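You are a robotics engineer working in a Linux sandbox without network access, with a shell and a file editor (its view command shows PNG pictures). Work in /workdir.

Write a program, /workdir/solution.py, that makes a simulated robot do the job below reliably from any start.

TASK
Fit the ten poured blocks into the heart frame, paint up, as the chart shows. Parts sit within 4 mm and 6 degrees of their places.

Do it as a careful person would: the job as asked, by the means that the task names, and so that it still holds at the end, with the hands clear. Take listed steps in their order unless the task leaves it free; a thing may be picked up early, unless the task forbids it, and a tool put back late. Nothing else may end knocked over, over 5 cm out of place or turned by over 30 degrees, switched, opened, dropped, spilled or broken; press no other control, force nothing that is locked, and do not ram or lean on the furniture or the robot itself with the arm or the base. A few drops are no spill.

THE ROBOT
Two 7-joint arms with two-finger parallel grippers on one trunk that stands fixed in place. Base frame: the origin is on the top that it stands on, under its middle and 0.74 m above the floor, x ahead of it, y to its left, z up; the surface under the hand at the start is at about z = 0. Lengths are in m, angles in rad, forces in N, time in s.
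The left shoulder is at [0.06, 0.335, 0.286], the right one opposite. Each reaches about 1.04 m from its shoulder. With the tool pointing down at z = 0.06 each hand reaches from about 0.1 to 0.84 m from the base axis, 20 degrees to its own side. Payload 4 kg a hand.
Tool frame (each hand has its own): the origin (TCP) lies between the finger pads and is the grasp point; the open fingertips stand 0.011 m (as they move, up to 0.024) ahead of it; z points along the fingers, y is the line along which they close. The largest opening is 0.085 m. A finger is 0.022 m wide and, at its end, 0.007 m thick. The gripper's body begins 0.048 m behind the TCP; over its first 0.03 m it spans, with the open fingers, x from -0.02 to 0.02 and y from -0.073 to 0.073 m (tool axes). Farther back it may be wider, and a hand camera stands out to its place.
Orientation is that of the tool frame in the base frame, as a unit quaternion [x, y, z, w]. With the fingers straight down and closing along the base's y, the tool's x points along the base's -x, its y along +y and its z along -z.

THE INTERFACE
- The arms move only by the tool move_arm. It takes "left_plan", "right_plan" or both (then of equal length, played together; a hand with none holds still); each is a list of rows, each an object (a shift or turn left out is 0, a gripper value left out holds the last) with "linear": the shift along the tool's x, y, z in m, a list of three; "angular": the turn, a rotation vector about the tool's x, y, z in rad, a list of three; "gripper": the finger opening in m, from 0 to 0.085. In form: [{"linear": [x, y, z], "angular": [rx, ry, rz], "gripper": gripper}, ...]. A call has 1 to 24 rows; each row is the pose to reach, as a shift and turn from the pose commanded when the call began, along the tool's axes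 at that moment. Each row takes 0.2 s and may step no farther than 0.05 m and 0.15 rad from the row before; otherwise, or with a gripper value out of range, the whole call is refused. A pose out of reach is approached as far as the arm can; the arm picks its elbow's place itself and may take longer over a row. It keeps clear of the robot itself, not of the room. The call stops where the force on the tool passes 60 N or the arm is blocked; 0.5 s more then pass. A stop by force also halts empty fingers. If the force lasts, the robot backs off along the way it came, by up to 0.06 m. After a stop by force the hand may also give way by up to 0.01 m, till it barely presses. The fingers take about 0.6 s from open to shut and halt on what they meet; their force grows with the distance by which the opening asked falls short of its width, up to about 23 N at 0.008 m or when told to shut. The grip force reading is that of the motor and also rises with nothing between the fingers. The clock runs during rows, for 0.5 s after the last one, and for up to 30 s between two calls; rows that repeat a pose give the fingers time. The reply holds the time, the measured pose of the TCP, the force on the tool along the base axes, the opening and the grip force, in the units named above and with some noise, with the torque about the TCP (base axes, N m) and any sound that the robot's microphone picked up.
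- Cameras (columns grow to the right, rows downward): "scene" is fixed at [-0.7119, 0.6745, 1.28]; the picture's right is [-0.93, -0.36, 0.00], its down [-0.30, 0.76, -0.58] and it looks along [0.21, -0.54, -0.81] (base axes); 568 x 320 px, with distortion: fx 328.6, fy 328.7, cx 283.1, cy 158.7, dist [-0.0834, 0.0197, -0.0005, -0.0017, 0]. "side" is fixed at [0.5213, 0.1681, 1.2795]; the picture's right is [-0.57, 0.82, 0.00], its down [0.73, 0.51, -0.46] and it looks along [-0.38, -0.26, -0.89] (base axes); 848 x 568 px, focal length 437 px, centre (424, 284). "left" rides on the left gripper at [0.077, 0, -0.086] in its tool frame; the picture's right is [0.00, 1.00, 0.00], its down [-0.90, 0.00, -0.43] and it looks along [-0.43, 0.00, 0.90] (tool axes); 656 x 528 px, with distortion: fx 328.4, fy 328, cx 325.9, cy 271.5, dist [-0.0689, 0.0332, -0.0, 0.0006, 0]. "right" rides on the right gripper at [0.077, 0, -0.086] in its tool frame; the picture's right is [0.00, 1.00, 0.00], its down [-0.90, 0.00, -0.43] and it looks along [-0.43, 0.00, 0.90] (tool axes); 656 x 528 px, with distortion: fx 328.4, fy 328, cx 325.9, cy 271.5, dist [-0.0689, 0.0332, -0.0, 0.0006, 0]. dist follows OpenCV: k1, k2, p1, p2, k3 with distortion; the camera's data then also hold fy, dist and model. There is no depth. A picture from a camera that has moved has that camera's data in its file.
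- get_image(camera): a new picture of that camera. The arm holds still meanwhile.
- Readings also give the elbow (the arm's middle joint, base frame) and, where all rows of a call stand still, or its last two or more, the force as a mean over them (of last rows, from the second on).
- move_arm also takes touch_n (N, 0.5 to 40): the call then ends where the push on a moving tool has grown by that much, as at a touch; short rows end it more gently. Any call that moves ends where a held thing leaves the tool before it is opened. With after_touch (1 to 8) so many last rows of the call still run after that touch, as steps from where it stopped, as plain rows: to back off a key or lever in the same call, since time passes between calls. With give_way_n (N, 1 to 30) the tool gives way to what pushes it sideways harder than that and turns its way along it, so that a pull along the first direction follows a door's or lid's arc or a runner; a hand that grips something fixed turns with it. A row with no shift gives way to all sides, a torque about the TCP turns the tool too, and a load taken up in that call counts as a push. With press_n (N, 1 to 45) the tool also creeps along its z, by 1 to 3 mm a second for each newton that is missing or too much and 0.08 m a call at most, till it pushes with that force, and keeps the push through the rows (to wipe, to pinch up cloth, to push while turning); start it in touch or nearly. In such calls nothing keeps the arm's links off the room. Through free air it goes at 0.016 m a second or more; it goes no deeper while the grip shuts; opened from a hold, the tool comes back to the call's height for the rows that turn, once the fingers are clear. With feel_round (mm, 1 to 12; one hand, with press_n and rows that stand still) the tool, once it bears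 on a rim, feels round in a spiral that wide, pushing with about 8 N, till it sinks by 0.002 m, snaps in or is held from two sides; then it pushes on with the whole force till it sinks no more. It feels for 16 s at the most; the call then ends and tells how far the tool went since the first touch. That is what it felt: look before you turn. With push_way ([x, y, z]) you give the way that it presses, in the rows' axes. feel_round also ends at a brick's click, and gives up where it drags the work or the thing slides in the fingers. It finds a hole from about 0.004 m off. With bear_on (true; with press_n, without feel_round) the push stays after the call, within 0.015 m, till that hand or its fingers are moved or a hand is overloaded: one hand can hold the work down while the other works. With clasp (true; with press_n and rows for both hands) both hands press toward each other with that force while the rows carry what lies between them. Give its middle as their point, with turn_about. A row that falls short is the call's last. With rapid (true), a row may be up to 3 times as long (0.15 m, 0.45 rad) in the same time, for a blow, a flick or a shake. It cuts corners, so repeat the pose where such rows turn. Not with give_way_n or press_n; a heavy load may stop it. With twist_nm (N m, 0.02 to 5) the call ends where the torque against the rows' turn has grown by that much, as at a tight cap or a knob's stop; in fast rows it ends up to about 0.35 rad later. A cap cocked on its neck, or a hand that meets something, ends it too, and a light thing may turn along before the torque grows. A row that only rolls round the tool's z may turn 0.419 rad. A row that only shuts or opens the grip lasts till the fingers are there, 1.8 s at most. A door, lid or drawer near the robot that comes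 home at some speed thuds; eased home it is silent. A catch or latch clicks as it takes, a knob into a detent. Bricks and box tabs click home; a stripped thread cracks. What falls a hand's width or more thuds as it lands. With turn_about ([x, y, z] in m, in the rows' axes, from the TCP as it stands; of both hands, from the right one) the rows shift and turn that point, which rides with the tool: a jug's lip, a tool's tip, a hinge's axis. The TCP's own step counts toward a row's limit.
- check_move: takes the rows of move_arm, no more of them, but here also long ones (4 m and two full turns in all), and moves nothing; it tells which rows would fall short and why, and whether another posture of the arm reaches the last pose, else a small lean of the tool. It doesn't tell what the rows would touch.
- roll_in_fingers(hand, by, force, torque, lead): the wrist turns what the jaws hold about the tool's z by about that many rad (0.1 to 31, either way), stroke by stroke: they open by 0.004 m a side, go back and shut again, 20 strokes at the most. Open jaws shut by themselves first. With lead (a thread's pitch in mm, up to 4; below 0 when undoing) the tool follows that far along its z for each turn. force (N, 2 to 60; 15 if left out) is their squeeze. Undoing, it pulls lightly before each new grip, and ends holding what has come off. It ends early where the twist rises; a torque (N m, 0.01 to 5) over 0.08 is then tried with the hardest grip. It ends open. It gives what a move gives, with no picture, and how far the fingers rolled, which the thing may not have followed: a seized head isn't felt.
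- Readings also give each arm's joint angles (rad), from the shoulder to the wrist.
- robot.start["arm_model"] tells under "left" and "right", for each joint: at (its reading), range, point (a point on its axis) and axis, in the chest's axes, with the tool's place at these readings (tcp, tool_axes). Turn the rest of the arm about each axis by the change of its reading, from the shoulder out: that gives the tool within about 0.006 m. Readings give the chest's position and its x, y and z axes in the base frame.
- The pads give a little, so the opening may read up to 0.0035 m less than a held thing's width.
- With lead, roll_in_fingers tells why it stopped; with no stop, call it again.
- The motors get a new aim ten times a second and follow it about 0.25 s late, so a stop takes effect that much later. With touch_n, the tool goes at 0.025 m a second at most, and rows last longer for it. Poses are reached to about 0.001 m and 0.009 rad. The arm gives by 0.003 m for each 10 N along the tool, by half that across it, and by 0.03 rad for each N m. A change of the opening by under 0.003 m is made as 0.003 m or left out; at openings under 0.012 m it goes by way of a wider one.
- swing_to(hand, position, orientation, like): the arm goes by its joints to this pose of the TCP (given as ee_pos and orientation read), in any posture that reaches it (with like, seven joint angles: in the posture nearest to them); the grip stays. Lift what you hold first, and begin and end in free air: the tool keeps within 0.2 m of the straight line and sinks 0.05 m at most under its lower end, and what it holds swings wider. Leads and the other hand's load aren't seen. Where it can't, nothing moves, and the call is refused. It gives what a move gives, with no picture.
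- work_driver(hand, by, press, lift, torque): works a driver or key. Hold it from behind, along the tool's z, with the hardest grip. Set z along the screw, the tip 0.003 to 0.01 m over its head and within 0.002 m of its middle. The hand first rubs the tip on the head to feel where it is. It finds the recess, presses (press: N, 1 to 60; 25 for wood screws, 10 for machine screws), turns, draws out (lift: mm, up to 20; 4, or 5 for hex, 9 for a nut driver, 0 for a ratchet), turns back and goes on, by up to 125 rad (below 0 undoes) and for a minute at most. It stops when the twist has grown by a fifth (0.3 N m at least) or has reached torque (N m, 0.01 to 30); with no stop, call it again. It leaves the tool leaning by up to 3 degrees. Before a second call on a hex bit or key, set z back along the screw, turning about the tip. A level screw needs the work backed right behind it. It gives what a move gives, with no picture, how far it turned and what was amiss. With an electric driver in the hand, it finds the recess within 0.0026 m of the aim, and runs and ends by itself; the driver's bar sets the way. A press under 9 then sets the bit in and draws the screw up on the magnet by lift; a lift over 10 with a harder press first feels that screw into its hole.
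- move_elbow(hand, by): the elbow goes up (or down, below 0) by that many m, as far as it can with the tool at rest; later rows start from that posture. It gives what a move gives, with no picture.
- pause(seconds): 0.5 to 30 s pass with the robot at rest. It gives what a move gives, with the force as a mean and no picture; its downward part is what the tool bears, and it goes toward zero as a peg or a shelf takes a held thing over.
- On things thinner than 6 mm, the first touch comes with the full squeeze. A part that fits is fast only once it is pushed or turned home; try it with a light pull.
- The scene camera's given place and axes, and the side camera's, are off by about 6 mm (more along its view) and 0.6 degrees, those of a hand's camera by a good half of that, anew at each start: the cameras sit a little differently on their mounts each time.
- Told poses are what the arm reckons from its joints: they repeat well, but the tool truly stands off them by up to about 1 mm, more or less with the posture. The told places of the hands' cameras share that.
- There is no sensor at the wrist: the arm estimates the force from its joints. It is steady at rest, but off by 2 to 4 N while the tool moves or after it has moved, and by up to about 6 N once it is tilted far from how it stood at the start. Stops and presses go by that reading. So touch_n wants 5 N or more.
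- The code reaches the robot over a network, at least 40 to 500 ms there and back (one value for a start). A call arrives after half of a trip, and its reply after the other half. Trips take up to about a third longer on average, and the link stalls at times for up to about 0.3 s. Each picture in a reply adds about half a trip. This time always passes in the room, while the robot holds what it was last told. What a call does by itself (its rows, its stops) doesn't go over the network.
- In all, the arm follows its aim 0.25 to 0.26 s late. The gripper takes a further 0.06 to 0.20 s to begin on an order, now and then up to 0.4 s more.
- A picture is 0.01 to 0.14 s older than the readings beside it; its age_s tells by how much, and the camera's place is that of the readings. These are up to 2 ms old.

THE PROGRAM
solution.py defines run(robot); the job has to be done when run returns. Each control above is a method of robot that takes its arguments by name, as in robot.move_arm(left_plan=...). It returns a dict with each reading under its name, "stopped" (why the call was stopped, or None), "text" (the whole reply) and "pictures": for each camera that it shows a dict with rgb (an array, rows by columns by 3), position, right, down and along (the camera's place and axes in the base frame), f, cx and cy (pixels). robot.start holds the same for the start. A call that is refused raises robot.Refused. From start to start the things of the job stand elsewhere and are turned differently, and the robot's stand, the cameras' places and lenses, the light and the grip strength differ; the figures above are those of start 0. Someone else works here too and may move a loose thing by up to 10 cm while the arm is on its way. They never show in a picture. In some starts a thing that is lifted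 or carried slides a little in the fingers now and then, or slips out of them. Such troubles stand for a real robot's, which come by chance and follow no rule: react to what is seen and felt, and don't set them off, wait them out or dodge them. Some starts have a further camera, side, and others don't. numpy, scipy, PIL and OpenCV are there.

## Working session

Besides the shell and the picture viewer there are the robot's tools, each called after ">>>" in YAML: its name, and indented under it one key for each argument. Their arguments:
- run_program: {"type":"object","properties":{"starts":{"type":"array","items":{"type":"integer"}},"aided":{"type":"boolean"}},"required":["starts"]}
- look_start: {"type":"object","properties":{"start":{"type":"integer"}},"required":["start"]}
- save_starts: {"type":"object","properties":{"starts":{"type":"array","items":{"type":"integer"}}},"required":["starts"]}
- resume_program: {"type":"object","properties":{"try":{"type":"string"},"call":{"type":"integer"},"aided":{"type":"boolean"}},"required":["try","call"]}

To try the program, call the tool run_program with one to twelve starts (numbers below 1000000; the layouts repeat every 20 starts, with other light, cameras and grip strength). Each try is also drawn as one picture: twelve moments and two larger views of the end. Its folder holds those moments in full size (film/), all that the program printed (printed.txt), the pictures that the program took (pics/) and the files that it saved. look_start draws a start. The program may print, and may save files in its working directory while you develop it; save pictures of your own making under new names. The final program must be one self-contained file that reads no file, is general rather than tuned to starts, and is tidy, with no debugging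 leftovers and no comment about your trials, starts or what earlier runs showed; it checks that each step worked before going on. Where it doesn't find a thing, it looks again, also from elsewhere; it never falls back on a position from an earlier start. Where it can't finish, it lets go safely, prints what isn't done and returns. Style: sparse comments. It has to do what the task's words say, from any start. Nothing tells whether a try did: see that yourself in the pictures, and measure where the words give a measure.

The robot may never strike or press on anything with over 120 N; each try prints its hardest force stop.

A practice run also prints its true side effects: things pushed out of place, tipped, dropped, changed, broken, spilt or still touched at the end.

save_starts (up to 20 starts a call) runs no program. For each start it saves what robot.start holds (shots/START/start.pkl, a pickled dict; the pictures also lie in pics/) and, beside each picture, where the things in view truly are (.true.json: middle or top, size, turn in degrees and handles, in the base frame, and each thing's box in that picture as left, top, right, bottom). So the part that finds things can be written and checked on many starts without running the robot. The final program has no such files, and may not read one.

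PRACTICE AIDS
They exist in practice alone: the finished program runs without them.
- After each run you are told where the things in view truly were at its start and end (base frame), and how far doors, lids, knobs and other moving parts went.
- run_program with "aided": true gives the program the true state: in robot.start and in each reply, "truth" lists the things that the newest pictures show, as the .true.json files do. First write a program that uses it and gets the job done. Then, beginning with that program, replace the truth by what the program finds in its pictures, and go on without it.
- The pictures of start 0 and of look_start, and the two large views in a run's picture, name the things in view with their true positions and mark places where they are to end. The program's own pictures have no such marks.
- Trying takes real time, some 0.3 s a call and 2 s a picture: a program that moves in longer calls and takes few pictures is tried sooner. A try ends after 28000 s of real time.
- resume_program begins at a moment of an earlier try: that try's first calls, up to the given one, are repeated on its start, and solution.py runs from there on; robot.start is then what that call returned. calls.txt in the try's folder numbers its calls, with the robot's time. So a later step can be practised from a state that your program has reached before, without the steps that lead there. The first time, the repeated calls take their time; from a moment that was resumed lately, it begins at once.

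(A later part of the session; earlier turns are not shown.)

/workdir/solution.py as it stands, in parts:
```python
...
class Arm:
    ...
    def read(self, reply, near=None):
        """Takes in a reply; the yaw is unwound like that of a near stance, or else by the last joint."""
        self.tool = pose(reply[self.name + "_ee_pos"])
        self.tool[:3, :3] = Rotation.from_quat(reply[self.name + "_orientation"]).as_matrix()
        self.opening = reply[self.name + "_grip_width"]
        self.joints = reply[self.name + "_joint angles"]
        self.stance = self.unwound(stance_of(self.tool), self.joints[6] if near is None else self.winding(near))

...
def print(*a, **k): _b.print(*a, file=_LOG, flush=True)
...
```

View /workdir/runs/019_start28/film.png

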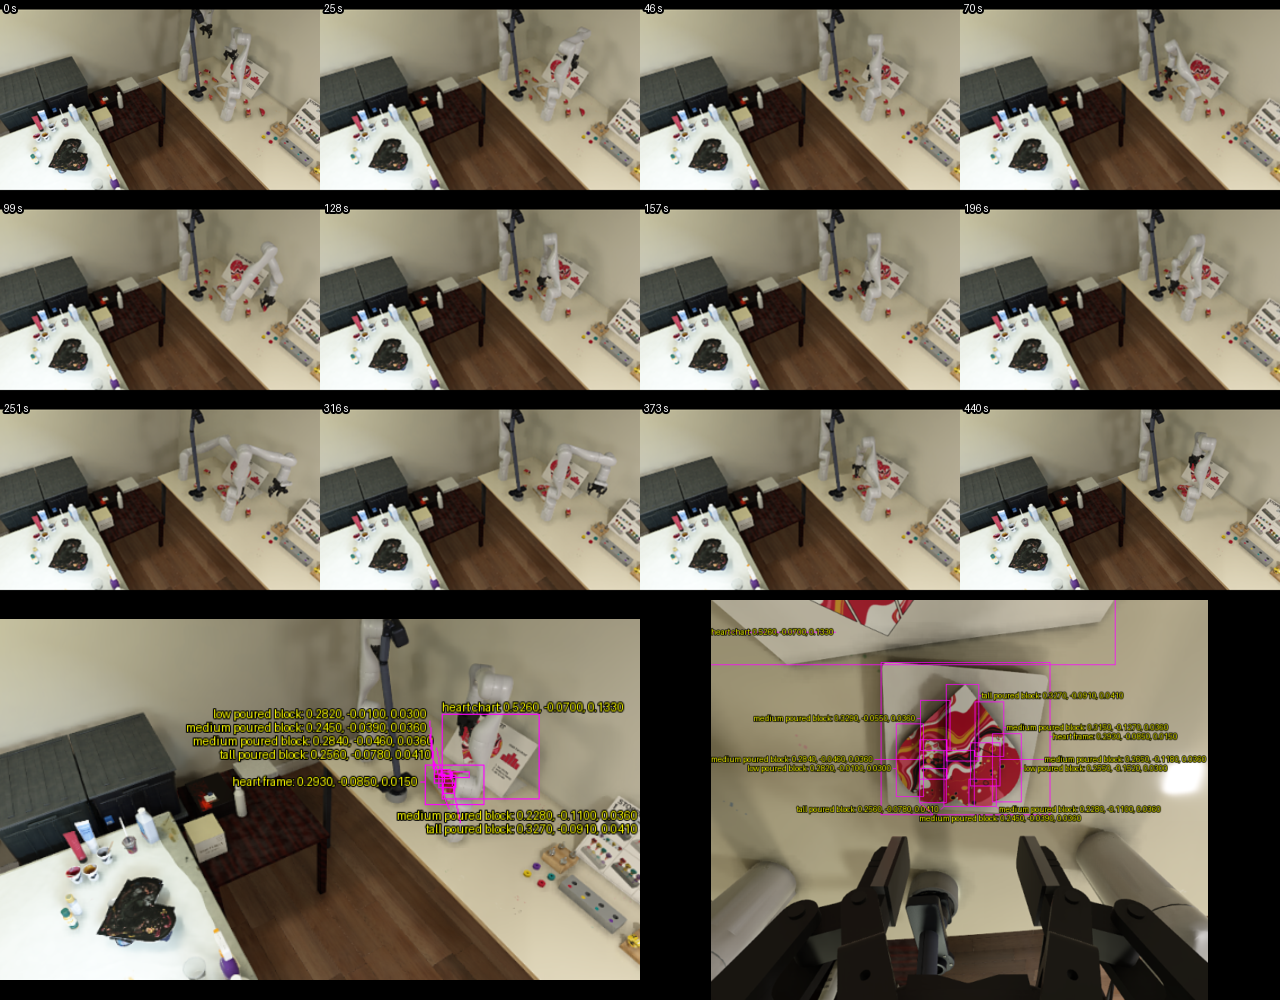

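```bash
cd /workdir && cat dev/build.sh && dev/build.sh final && wc solution.py && python3 -m pyflakes solution.py 2>/dev/null; python3 -c "import ast,sys; ast.parse(open('solution.py').read()); print('ok')"; grep -n "open(\|print(\|truth\|start0\|debug\|log(" solution.py
```

```text
#!/bin/bash
cd /workdir; cat dev/p[0-9]_*.py > dev/src.py
if [ "$1" = dev ]; then cat dev/src.py dev/tail.py > solution.py; fi
if [ "$1" = dev ] && [ -n "$2" ]; then cat dev/$2.py >> solution.py; fi
if [ "$1" = final ]; then cp dev/src.py solution.py; fi
 1889 11829 95916 solution.py
ok
652:            dy, dx = np.gradient(np.log(rgb + 25), axis=(0, 1))
679:        odds = np.exp(5 * np.log(news).mean(0)) * (places[:, 2] > self.ground.ravel()[self.index(self.zenith, places)])
1873:                print(f"{block.name if block else 'last check'}: {setback}")
1886:        print("Stopped:", reason)
1889:    print("Not done: " + ", ".join(left) if left else "All ten blocks are in their places.")
```

```bash
cd /workdir && sed -n 1,420p solution.py
```

```text
"""Fits the ten poured blocks into the heart frame, paint up, in the chart's order.

The paint pattern is read from the chart, and each block is known and measured by it. A block is
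lowered into the frame where it has most room, slid home, and checked after it is let go.
"""
import itertools
from collections import Counter, namedtuple
from contextlib import suppress
from functools import partial

import cv2
import numpy as np
from numpy.lib.stride_tricks import sliding_window_view
from numpy.linalg import inv, norm
from scipy.optimize import least_squares
from scipy.spatial import ConvexHull, cKDTree
from scipy.spatial.transform import Rotation

MM = 0.001

# The puzzle, in the frame's axes: origin in the middle of its top, y toward the lobes.
FRAME_HALF = np.array([108, 102]) * MM
FRAME_TOP, RECESS = 29 * MM, 9 * MM
LOBE, LOBE_RADIUS = np.array([37.1, 29.05]) * MM, 52.9 * MM
WIDTH, KERF, WALL_GAP = 35 * MM, 0.7 * MM, 1.1 * MM
DRIP = 10 * MM  # how far the paint has run down the sides
LOW, MEDIUM, TALL = 20 * MM, 31 * MM, 42 * MM
# A cut is its y in the middle of the strip (mm) and its slope.
PIECES = (
    ("left low block", -2, None, None, LOW),
    ("right low block", 2, None, None, LOW),
    ("upper left medium block", -1, (43.0, 0.389), None, MEDIUM),
    ("middle left medium block", -1, (-1.2, -0.358), (43.0, 0.389), MEDIUM),
    ("lower left medium block", -1, None, (-1.2, -0.358), MEDIUM),
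    ("upper right medium block", 1, (37.4, 0.418), None, MEDIUM),
    ("middle right medium block", 1, (-5.4, 0.475), (37.4, 0.418), MEDIUM),
    ("lower right medium block", 1, None, (-5.4, 0.475), MEDIUM),
    ("upper tall block", 0, (5.3, 0.504), None, TALL),
    ("lower tall block", 0, None, (5.3, 0.504), TALL),
)

# The chart, in its own axes: origin in the middle of the drawn heart, z out of the card.
CHART_SCALE, CHART_LINE = 1.374, 0.42 * MM
CHART_SLOPE, CHART_HEART_Z, CHART_DEPTH = np.radians(62), 0.127, 0.193
CHART_CARD = (-0.15, 0.27), (-0.144, 0.156)


def pose(xyz=(0, 0, 0), yaw=0.0, pitch=0.0, roll=0.0):
    T = np.eye(4)
    T[:3, :3] = Rotation.from_euler("ZYX", [yaw, pitch, roll]).as_matrix()
    T[:3, 3] = xyz
    return T


def from_twist(v):
    T = np.eye(4)
    T[:3, :3] = Rotation.from_rotvec(v[3:]).as_matrix()
    T[:3, 3] = v[:3]
    return T


def to_twist(T):
    return np.r_[T[:3, 3], Rotation.from_matrix(T[:3, :3]).as_rotvec()]


def apply(T, points):
    """Carries points (3D, or 2D ones in the plane z = 0) by T."""
    points = np.asarray(points, float)
    return points @ T[:3, :points.shape[-1]].T + T[:3, 3]


def yaw_of(T):
    return np.arctan2(T[1, 0], T[0, 0])


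def tilt_of(T):
    return np.arccos(np.clip(T[2, 2], -1, 1))


def wrap(angle):
    return (angle + np.pi) % (2 * np.pi) - np.pi


def levelled(T, z):
    return pose((T[0, 3], T[1, 3], z), yaw_of(T))


def lifted(T, dz):
    return pose((0, 0, dz)) @ T


def turned(vector, axis, angle):
    return Rotation.from_rotvec(axis * angle / (norm(axis) + 1e-12)).apply(vector)


def grid(xs, ys):
    return np.stack(np.meshgrid(xs, ys), -1)


def at_z(points, z):
    return np.c_[points, np.full(len(points), z)]


def heart_outline(inset):
    r = LOBE_RADIUS - inset
    angles = np.linspace(-np.pi / 4, np.arccos(-LOBE[0] / r), 36)
    lobe = LOBE + r * np.c_[np.cos(angles), np.sin(angles)]
    return np.vstack([[0, LOBE[1] - LOBE[0] - r * np.sqrt(2)], lobe, lobe[-2::-1] * [-1, 1]])


def clip(polygon, normal, limit):
    """The part of a polygon where normal . p <= limit."""
    over = polygon @ normal - limit
    kept = []
    for a, b, da, db in zip(polygon, np.roll(polygon, -1, 0), over, np.roll(over, -1)):
        if da <= 0:
            kept.append(a)
        if da * db < 0:
            kept.append(a + (b - a) * da / (da - db))
    return np.array(kept)


def outside(polygon, points):
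    """Signed distance of 2D points from a polygon, positive outside it."""
    edge = np.roll(polygon, -1, 0) - polygon
    dx, dy = points[..., None, 0] - polygon[:, 0], points[..., None, 1] - polygon[:, 1]
    t = np.clip((dx * edge[:, 0] + dy * edge[:, 1]) / (edge ** 2).sum(1), 0, 1)
    distance = np.sqrt(((dx - t * edge[:, 0]) ** 2 + (dy - t * edge[:, 1]) ** 2).min(-1))
    crossed = ((dy >= 0) != (dy >= edge[:, 1])) & ((dy * edge[:, 0] - dx * edge[:, 1]) * edge[:, 1] > 0)
    return np.where(crossed.sum(-1) % 2, -distance, distance)


def along(polygon, step, corner=0.0):
    """Points and outward normals round an anticlockwise polygon, kept that far from its corners."""
    edge = np.roll(polygon, -1, 0) - polygon
    length = norm(edge, axis=1)
    way = edge / length[:, None]
    ends = np.r_[0, np.cumsum(length)]
    s = np.arange(step / 2, ends[-1], step)
    corners = ends[:-1][(way * np.roll(way, 1, 0)).sum(1) < 0.95]
    s = s[np.abs(wrap((s[:, None] - corners) * 2 * np.pi / ends[-1])).min(1) * ends[-1] / (2 * np.pi) >= corner]
    k = np.searchsorted(ends, s) - 1
    return polygon[k] + way[k] * (s - ends[k])[:, None], way[k][:, ::-1] * [1, -1]


def within(polygon, step):
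    points = grid(*[np.arange(a + step / 2, b, step) for a, b in zip(polygon.min(0), polygon.max(0))]).reshape(-1, 2)
    return points[outside(polygon, points) < 0]


def wall(polygon, height, step):
    """Points and outward normals on a wall that hangs down from a polygon."""
    rim, normals = along(polygon, step)
    count = round(height / step)
    return (np.vstack([at_z(rim, -height * (k + 0.5) / count) for k in range(count)]),
            np.tile(at_z(normals, 0), (count, 1)))


OPENING = heart_outline(0)
FRAME_OUTLINE = FRAME_HALF * np.array([[-1, -1], [1, -1], [1, 1], [-1, 1]])


# A way to pinch a block: the line of closing, the width along it, and the area for the pads.
Pinch = namedtuple("Pinch", "across width area")


class Block:
    """A piece of the heart. Its origin is on its top, midway between its parallel sides."""
    CELLS = (1.2 * MM, 0.5 * MM)

    def __init__(self, name, strip, lower, upper, height):
        self.name, self.strip, self.height = name, strip, height
        x = strip * (WIDTH + KERF)
        outline = heart_outline(WALL_GAP)
        for side in (1, -1):
            if strip != 2 * side:
                outline = clip(outline, np.array([side, 0]), side * x + WIDTH / 2)
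        for side, cut in ((-1, lower), (1, upper)):
            if cut:
                normal = side * np.array([-cut[1], 1]) / np.hypot(1, cut[1])
                outline = clip(outline, normal, normal @ [x, cut[0] * MM] - KERF / 2)
        ends = LOBE[1] - 11 * MM, LOBE[1] + 11 * MM
        if abs(strip) < 2:
            sides = [outline[np.abs(outline[:, 0] - x - s * WIDTH / 2) < 1e-6, 1] for s in (1, -1)]
            ends = max(s.min() for s in sides), min(s.max() for s in sides)
        self.home = pose((x, np.mean(ends), height - RECESS))
        self.outline = outline - self.home[:2, 3]
        self.rim = np.vstack([self.outline, along(self.outline, 3 * MM)[0]])
        low, high = self.outline.min(0), self.outline.max(0)
        self.grids = [grid(np.arange(low[0], high[0], c), np.arange(low[1], high[1], c)) for c in self.CELLS]
        self.depths = [-outside(self.outline, g) for g in self.grids]
        cap = within(self.outline, 6 * MM)
        self.shell = np.vstack([at_z(cap, 0), at_z(cap, -height)] + [at_z(self.rim, -height * k / 5) for k in range(6)])

        # It can be pinched by its sides, by top and bottom, or by two opposite edges.
        length, diagonal = ends[1] - ends[0], np.hypot(WIDTH, height)
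        flank = within(np.array([[-1, -1], [1, -1], [1, 0], [-1, 0]]) * [length / 2, height], self.CELLS[1])
        section = at_z(self.grids[1][self.depths[1] > 0], -height / 2)
        spine = at_z(grid([0], np.arange(-length / 2, length / 2, self.CELLS[1]))[:, 0], -height / 2)
        self.pinches = [Pinch(np.array([1, 0, 0]), WIDTH, np.c_[np.zeros(len(flank)), flank]),
                        Pinch(np.array([0, 0, 1]), height, section),
                        *(Pinch(np.array([WIDTH, 0, z]) / diagonal, diagonal, spine) for z in (height, -height))]
        self.centre = section.mean(0)
        hull = ConvexHull(self.outline)
        self.normals = np.vstack([[0, 0, -1], [0, 0, 1], at_z(hull.equations[:, :2], 0)])
        self.radii = ((self.corners(np.eye(4)) - self.centre) @ self.normals.T).max(0)
        lengths = norm(np.diff(self.outline[hull.simplices], axis=1)[:, 0], axis=1)
        self.sides = [k for k in 2 + np.flatnonzero(lengths > 20 * MM) if self.face_toward(self.normals[k]) == k]
        self.paint = self.pose = self.last_seen = None
        self.awkward_spots, self.grasps_tried, self.turn_overs, self.misfits = [], Counter(), Counter(), 0

    def corners(self, T, depth=None):
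        return apply(T, np.vstack([at_z(self.outline, 0), at_z(self.outline, -(depth or self.height))]))

    def gap(self, T, points):
        """The least signed distance between the block at T and these points."""
        local = apply(inv(T), points)
        local = local[norm(local, axis=1) < 0.1]
        over = np.c_[outside(self.outline, local[:, :2]), np.abs(local[:, 2] + self.height / 2) - self.height / 2]
        return (norm(np.maximum(over, 0), axis=1) + np.minimum(over.max(1), 0)).min(initial=np.inf)

    def face_toward(self, way):
        """The face that lies this way from the centre: the one it settles on, if that way is down."""
        return np.argmax(self.normals @ way / self.radii)

    def set_on(self, down):
        """Its pose on the table, over the origin, with this direction of its own pointing down."""
        T = np.eye(4)
        T[:3, :3] = Rotation.align_vectors([[0, 0, -1]], [down])[0].as_matrix()
        T[:3, 3] = -np.r_[apply(T, self.centre)[:2], self.corners(T)[:, 2].min()]
        return T

    def pinch_poses(self, up, pinch, lean, shift, depth):
        """The tool's poses, in the block's axes, for a pinch from above that overlaps by about that depth."""
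        across, width, area = pinch
        down = across * (up @ across) - up
        down = turned(down / norm(down), across, lean)
        sideways = np.cross(across, down)
        middle = area.mean(0) + shift * sideways
        covered = (area - middle)[np.abs((area - middle) @ sideways) < 11 * MM]
        if not len(covered):
            return
        depth_per_cell = self.CELLS[1] ** 2 / (np.ptp(covered @ sideways) + self.CELLS[1])
        count = min(int(depth / depth_per_cell), len(covered) - 1)
        tip = np.sort(covered @ down)[count] + depth - count * depth_per_cell
        for flip in (1, -1):
            T = pose(middle + down * (tip - finger_reach(width)))
            T[:3, :3] = np.c_[flip * sideways, flip * across, down]
            yield T


def finger_reach(opening):
    """How far the fingertips stand ahead of the TCP."""
    return 11 * MM + np.sqrt((57.15 * MM) ** 2 - (opening / 2 - 5.6 * MM) ** 2) - 43.64 * MM


def finger_boxes(opening):
    """Boxes (low corner, high corner) round the two fingers, in the tool's axes."""
    y, z = opening / 2 / MM, finger_reach(opening) / MM
    right = np.array([[[-11, y, z - 7], [11, y + 7.5, z]],
                      [[-11, y, z - 36], [11, y + 14, z - 7]],
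                      [[-18, y - 4, z - 68], [18, y + 33, z - 36]]]) * MM
    return np.vstack([right, np.sort(right * [1, -1, 1], axis=1)])


def finger_parts(opening):
    """Convex sets of points that cover what the hand's camera sees of the fingers."""
    y, z = opening / 2 / MM, finger_reach(opening) / MM
    pad = [(y + 1, z - 1), (y + 7, z - 1), (y + 12, z - 11), (y + 12, z - 40), (y + 1, z - 40)]
    links = [(y + 1, z - 38), (y + 13, z - 38), (y + 33, z - 43), (y + 48, z - 80), (8, z - 80)]
    return [np.array([(x, side * b, c) for x in (-11, 11) for b, c in part]) * MM
            for side in (1, -1) for part in (pad, links)]


BODY_BOXES = np.array([[[-20, -70, -95], [20, 70, -48]],
                       [[-56, -18, -120], [-28, 18, -79]],
                       [[-39, -25, -150], [39, 25, -94]], [[-25, -39, -150], [25, 39, -94]],
                       [[-46, -30, -340], [46, 30, -150]], [[-30, -46, -340], [30, 46, -150]],
                       [[30, -8, -124], [70, 8, -100]], [[63, -22, -114], [100, 22, -79]],
                       [[30, -46, -205], [82, 46, -126]]]) * MM


def box_gap(boxes, points):
    """Least signed distance between points and boxes."""
    if not len(points):
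        return np.inf
    over = np.maximum(boxes[:, None, 0] - points, points - boxes[:, None, 1])
    return (norm(np.maximum(over, 0), axis=2) + np.minimum(over.max(2), 0)).min()


Fit = namedtuple("Fit", "pose score seen spread")


def best_fit(fits):
    return max(fits, key=lambda fit: fit.score, default=None)


def warm_share(rgb):
    return (rgb[..., 0] - rgb[..., 1]) / (rgb.sum(-1) + 30)


class View:
    """A hand camera's picture, with the camera's pose and the place of the fingers in it."""

    def __init__(self, picture, mount, tool, opening):
        self.rgb = np.asarray(picture["rgb"], np.float32)[..., :3]
        self.pose = tool @ mount
        self.f = np.array([picture["f"], picture.get("fy", picture["f"])])
        self.middle = np.array([picture["cx"], picture["cy"]])
        self.dist = np.array(picture.get("dist", np.zeros(5)), float)
        self.tool = tool
        inside = np.pad(np.ones(np.subtract(self.rgb.shape[:2], 4), np.uint8), 2)
        self.free = self.hide(inside, [apply(tool, part) for part in finger_parts(opening)], 5)

    def rays(self, pixels):
        K = np.array([[self.f[0], 0, self.middle[0]], [0, self.f[1], self.middle[1]], [0, 0, 1]])
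        flat = cv2.undistortPoints(np.asarray(pixels, float).reshape(-1, 1, 2), K, self.dist)[:, 0]
        return (at_z(flat, 1) @ self.pose[:3, :3].T).reshape(np.shape(pixels)[:-1] + (3,))

    def on_level(self, pixels, z):
        rays = self.rays(pixels)
        return self.pose[:3, 3] + rays * (z - self.pose[2, 3]) / np.minimum(rays[..., 2:], -1e-3)

    def project(self, points):
        q = apply(inv(self.pose), points)
        x, y = np.clip(np.moveaxis(q[..., :2] / np.maximum(q[..., 2:], 1e-4), -1, 0), -2, 2)
        k1, k2, p1, p2, k3 = self.dist
        r2 = x * x + y * y
        rim = np.minimum(r2, 2.2)
        gain = 1 + rim * (k1 + rim * (k2 + rim * k3))
        bent = np.stack([x * gain + 2 * p1 * x * y + p2 * (r2 + 2 * x * x),
                         y * gain + 2 * p2 * x * y + p1 * (r2 + 2 * y * y)], -1)
        return (bent * self.f + self.middle).astype(np.float32)

    def sample(self, pixels, image=None):
        image = self.rgb if image is None else image
        return cv2.remap(image, pixels[..., 0], pixels[..., 1], cv2.INTER_LINEAR)

    def pixel_size(self, T):
        return max(apply(inv(self.pose), T[:3, 3])[2], 0.05) / self.f[0]

    def hide(self, mask, solids, margin=2):
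        """The mask without the silhouettes of these sets of points."""
        mask = mask.copy()
        for points in solids:
            if apply(inv(self.pose), points)[:, 2].max() > 0.02:
                hull = cv2.convexHull(np.round(self.project(points)).astype(np.int32))
                cv2.fillConvexPoly(mask, hull, 0)
                cv2.polylines(mask, [hull], True, 0, margin)
        return mask

    def cast(self):
        return np.percentile(warm_share(self.rgb)[self.free > 0], 35)

    def redness(self):
        r, g, b = np.moveaxis(cv2.GaussianBlur(self.rgb, (0, 0), 0.8), -1, 0)
        return np.clip(((r - g) - 1.5 * np.maximum(g - b, 0)) / (r + 15) * 4 - 0.8, 0, 1)


def plane_motion(view, T, points):
    """How points of the plane T seem to move in it (n x 2 x 6) when T moves by a small twist."""
    x, y = points.T
    eye = apply(inv(T), view.pose[:3, 3])
    o, i = np.zeros(len(x)), np.ones(len(x))
    motion = np.stack([np.c_[i, o, o, o, o, -y], np.c_[o, i, o, o, o, x]], 1)
    return motion + ((points - eye[:2]) / eye[2])[:, :, None] * np.c_[o, o, i, y, -x, o][:, None]


def step_toward(T, prior, sigma, J, misfit, weight):
    """One Gauss-Newton step; gives the new pose and its standard deviations."""
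    H = (J.T * weight) @ J + np.diag(1 / sigma ** 2)
    step = np.linalg.solve(H, (J.T * weight) @ misfit - to_twist(inv(prior) @ T) / sigma ** 2)
    return T @ from_twist(step), step, np.sqrt(np.diag(inv(H)))


def fit_edges(view, prior, sigma, points, normals, mask, reaches, contrast):
    """Fits a flat outline to the first edges met from its pale side, to which the normals point."""
    T, spread = prior, sigma
    pixel = view.pixel_size(T)
    ahead = normals[:, ::-1] * [1, -1]
    for reach in reaches:
        reach = max(reach, 2 * pixel)
        s = np.arange(reach + 2 * pixel, -reach - 2 * pixel, -pixel / 2)
        lines = points[:, None] + normals[:, None] * s[:, None]
        profile = sum(view.sample(view.project(apply(T, lines + ahead[:, None] * k * pixel))) for k in (-1.5, 0, 1.5))
        profile = cv2.GaussianBlur(profile, (7, 1), 1.0)
        rate = norm(np.gradient(profile, axis=1), axis=2) * 2 / (norm(profile[:, :3].mean(1), axis=1)[:, None] + 30)
        peaks = (rate[:, 3:-3] > contrast) & (rate[:, 3:-3] >= rate[:, 2:-4]) & (rate[:, 3:-3] > rate[:, 4:-2])
        k, n = peaks.argmax(1) + 3, np.arange(len(points))
        before, top, after = rate[n, k - 1], rate[n, k], rate[n, k + 1]
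        offset = s[k] - pixel / 4 * (before - after) / np.minimum(before - 2 * top + after, -1e-9)
        seen = view.sample(view.project(apply(T, lines[:, [0, len(s) // 2 - 2]])), mask).min(1) > 0
        found = seen & peaks.any(1)
        if found.sum() < 20:
            return Fit(prior, 0.0, seen.mean(), sigma)
        J = np.einsum("ni,nij->nj", normals[found], plane_motion(view, T, points[found]))
        misfit = offset[found]
        for scale in (reach / 2, reach / 4, reach / 6):
            weight = 1 / (1 + (misfit / max(scale, pixel / 3)) ** 2) ** 2 / pixel ** 2
            T, step, spread = step_toward(T, prior, sigma, J, misfit, weight)
            misfit = misfit - J @ step
    return Fit(T, (np.abs(misfit) < 0.8 * pixel).sum() / seen.sum(), seen.mean(), spread)


def soften(image, mask, sigma):
    """Gaussian blur within a mask."""
    weighted = np.dstack([image * mask[..., None], mask])
    blurred = cv2.GaussianBlur(weighted, (0, 0), sigma, borderType=cv2.BORDER_CONSTANT)
    return blurred[..., :-1] / (blurred[..., -1:] + 1e-6)


def match_paint(view, block, prior, sigma, mask, start, hues_only):
    """Moves a block's top till its paint matches the picture; the score is their band-passed correlation."""
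    T, score, seen, spread = start, 0.0, 0.0, sigma
    pixel = view.pixel_size(T)
    stages = [(0, 2.0, 6), (0, 1.0, 4)] + [(1, 1.2, 5)] * int(pixel < 0.8 * MM)
    for level, smooth, rounds in stages:
        cell, points = Block.CELLS[level], block.grids[level]
        inner, halo = block.depths[level] > 1.2 * MM + pixel, np.ones((int(4.6 * MM / cell),) * 2)
        for _ in range(rounds):
```

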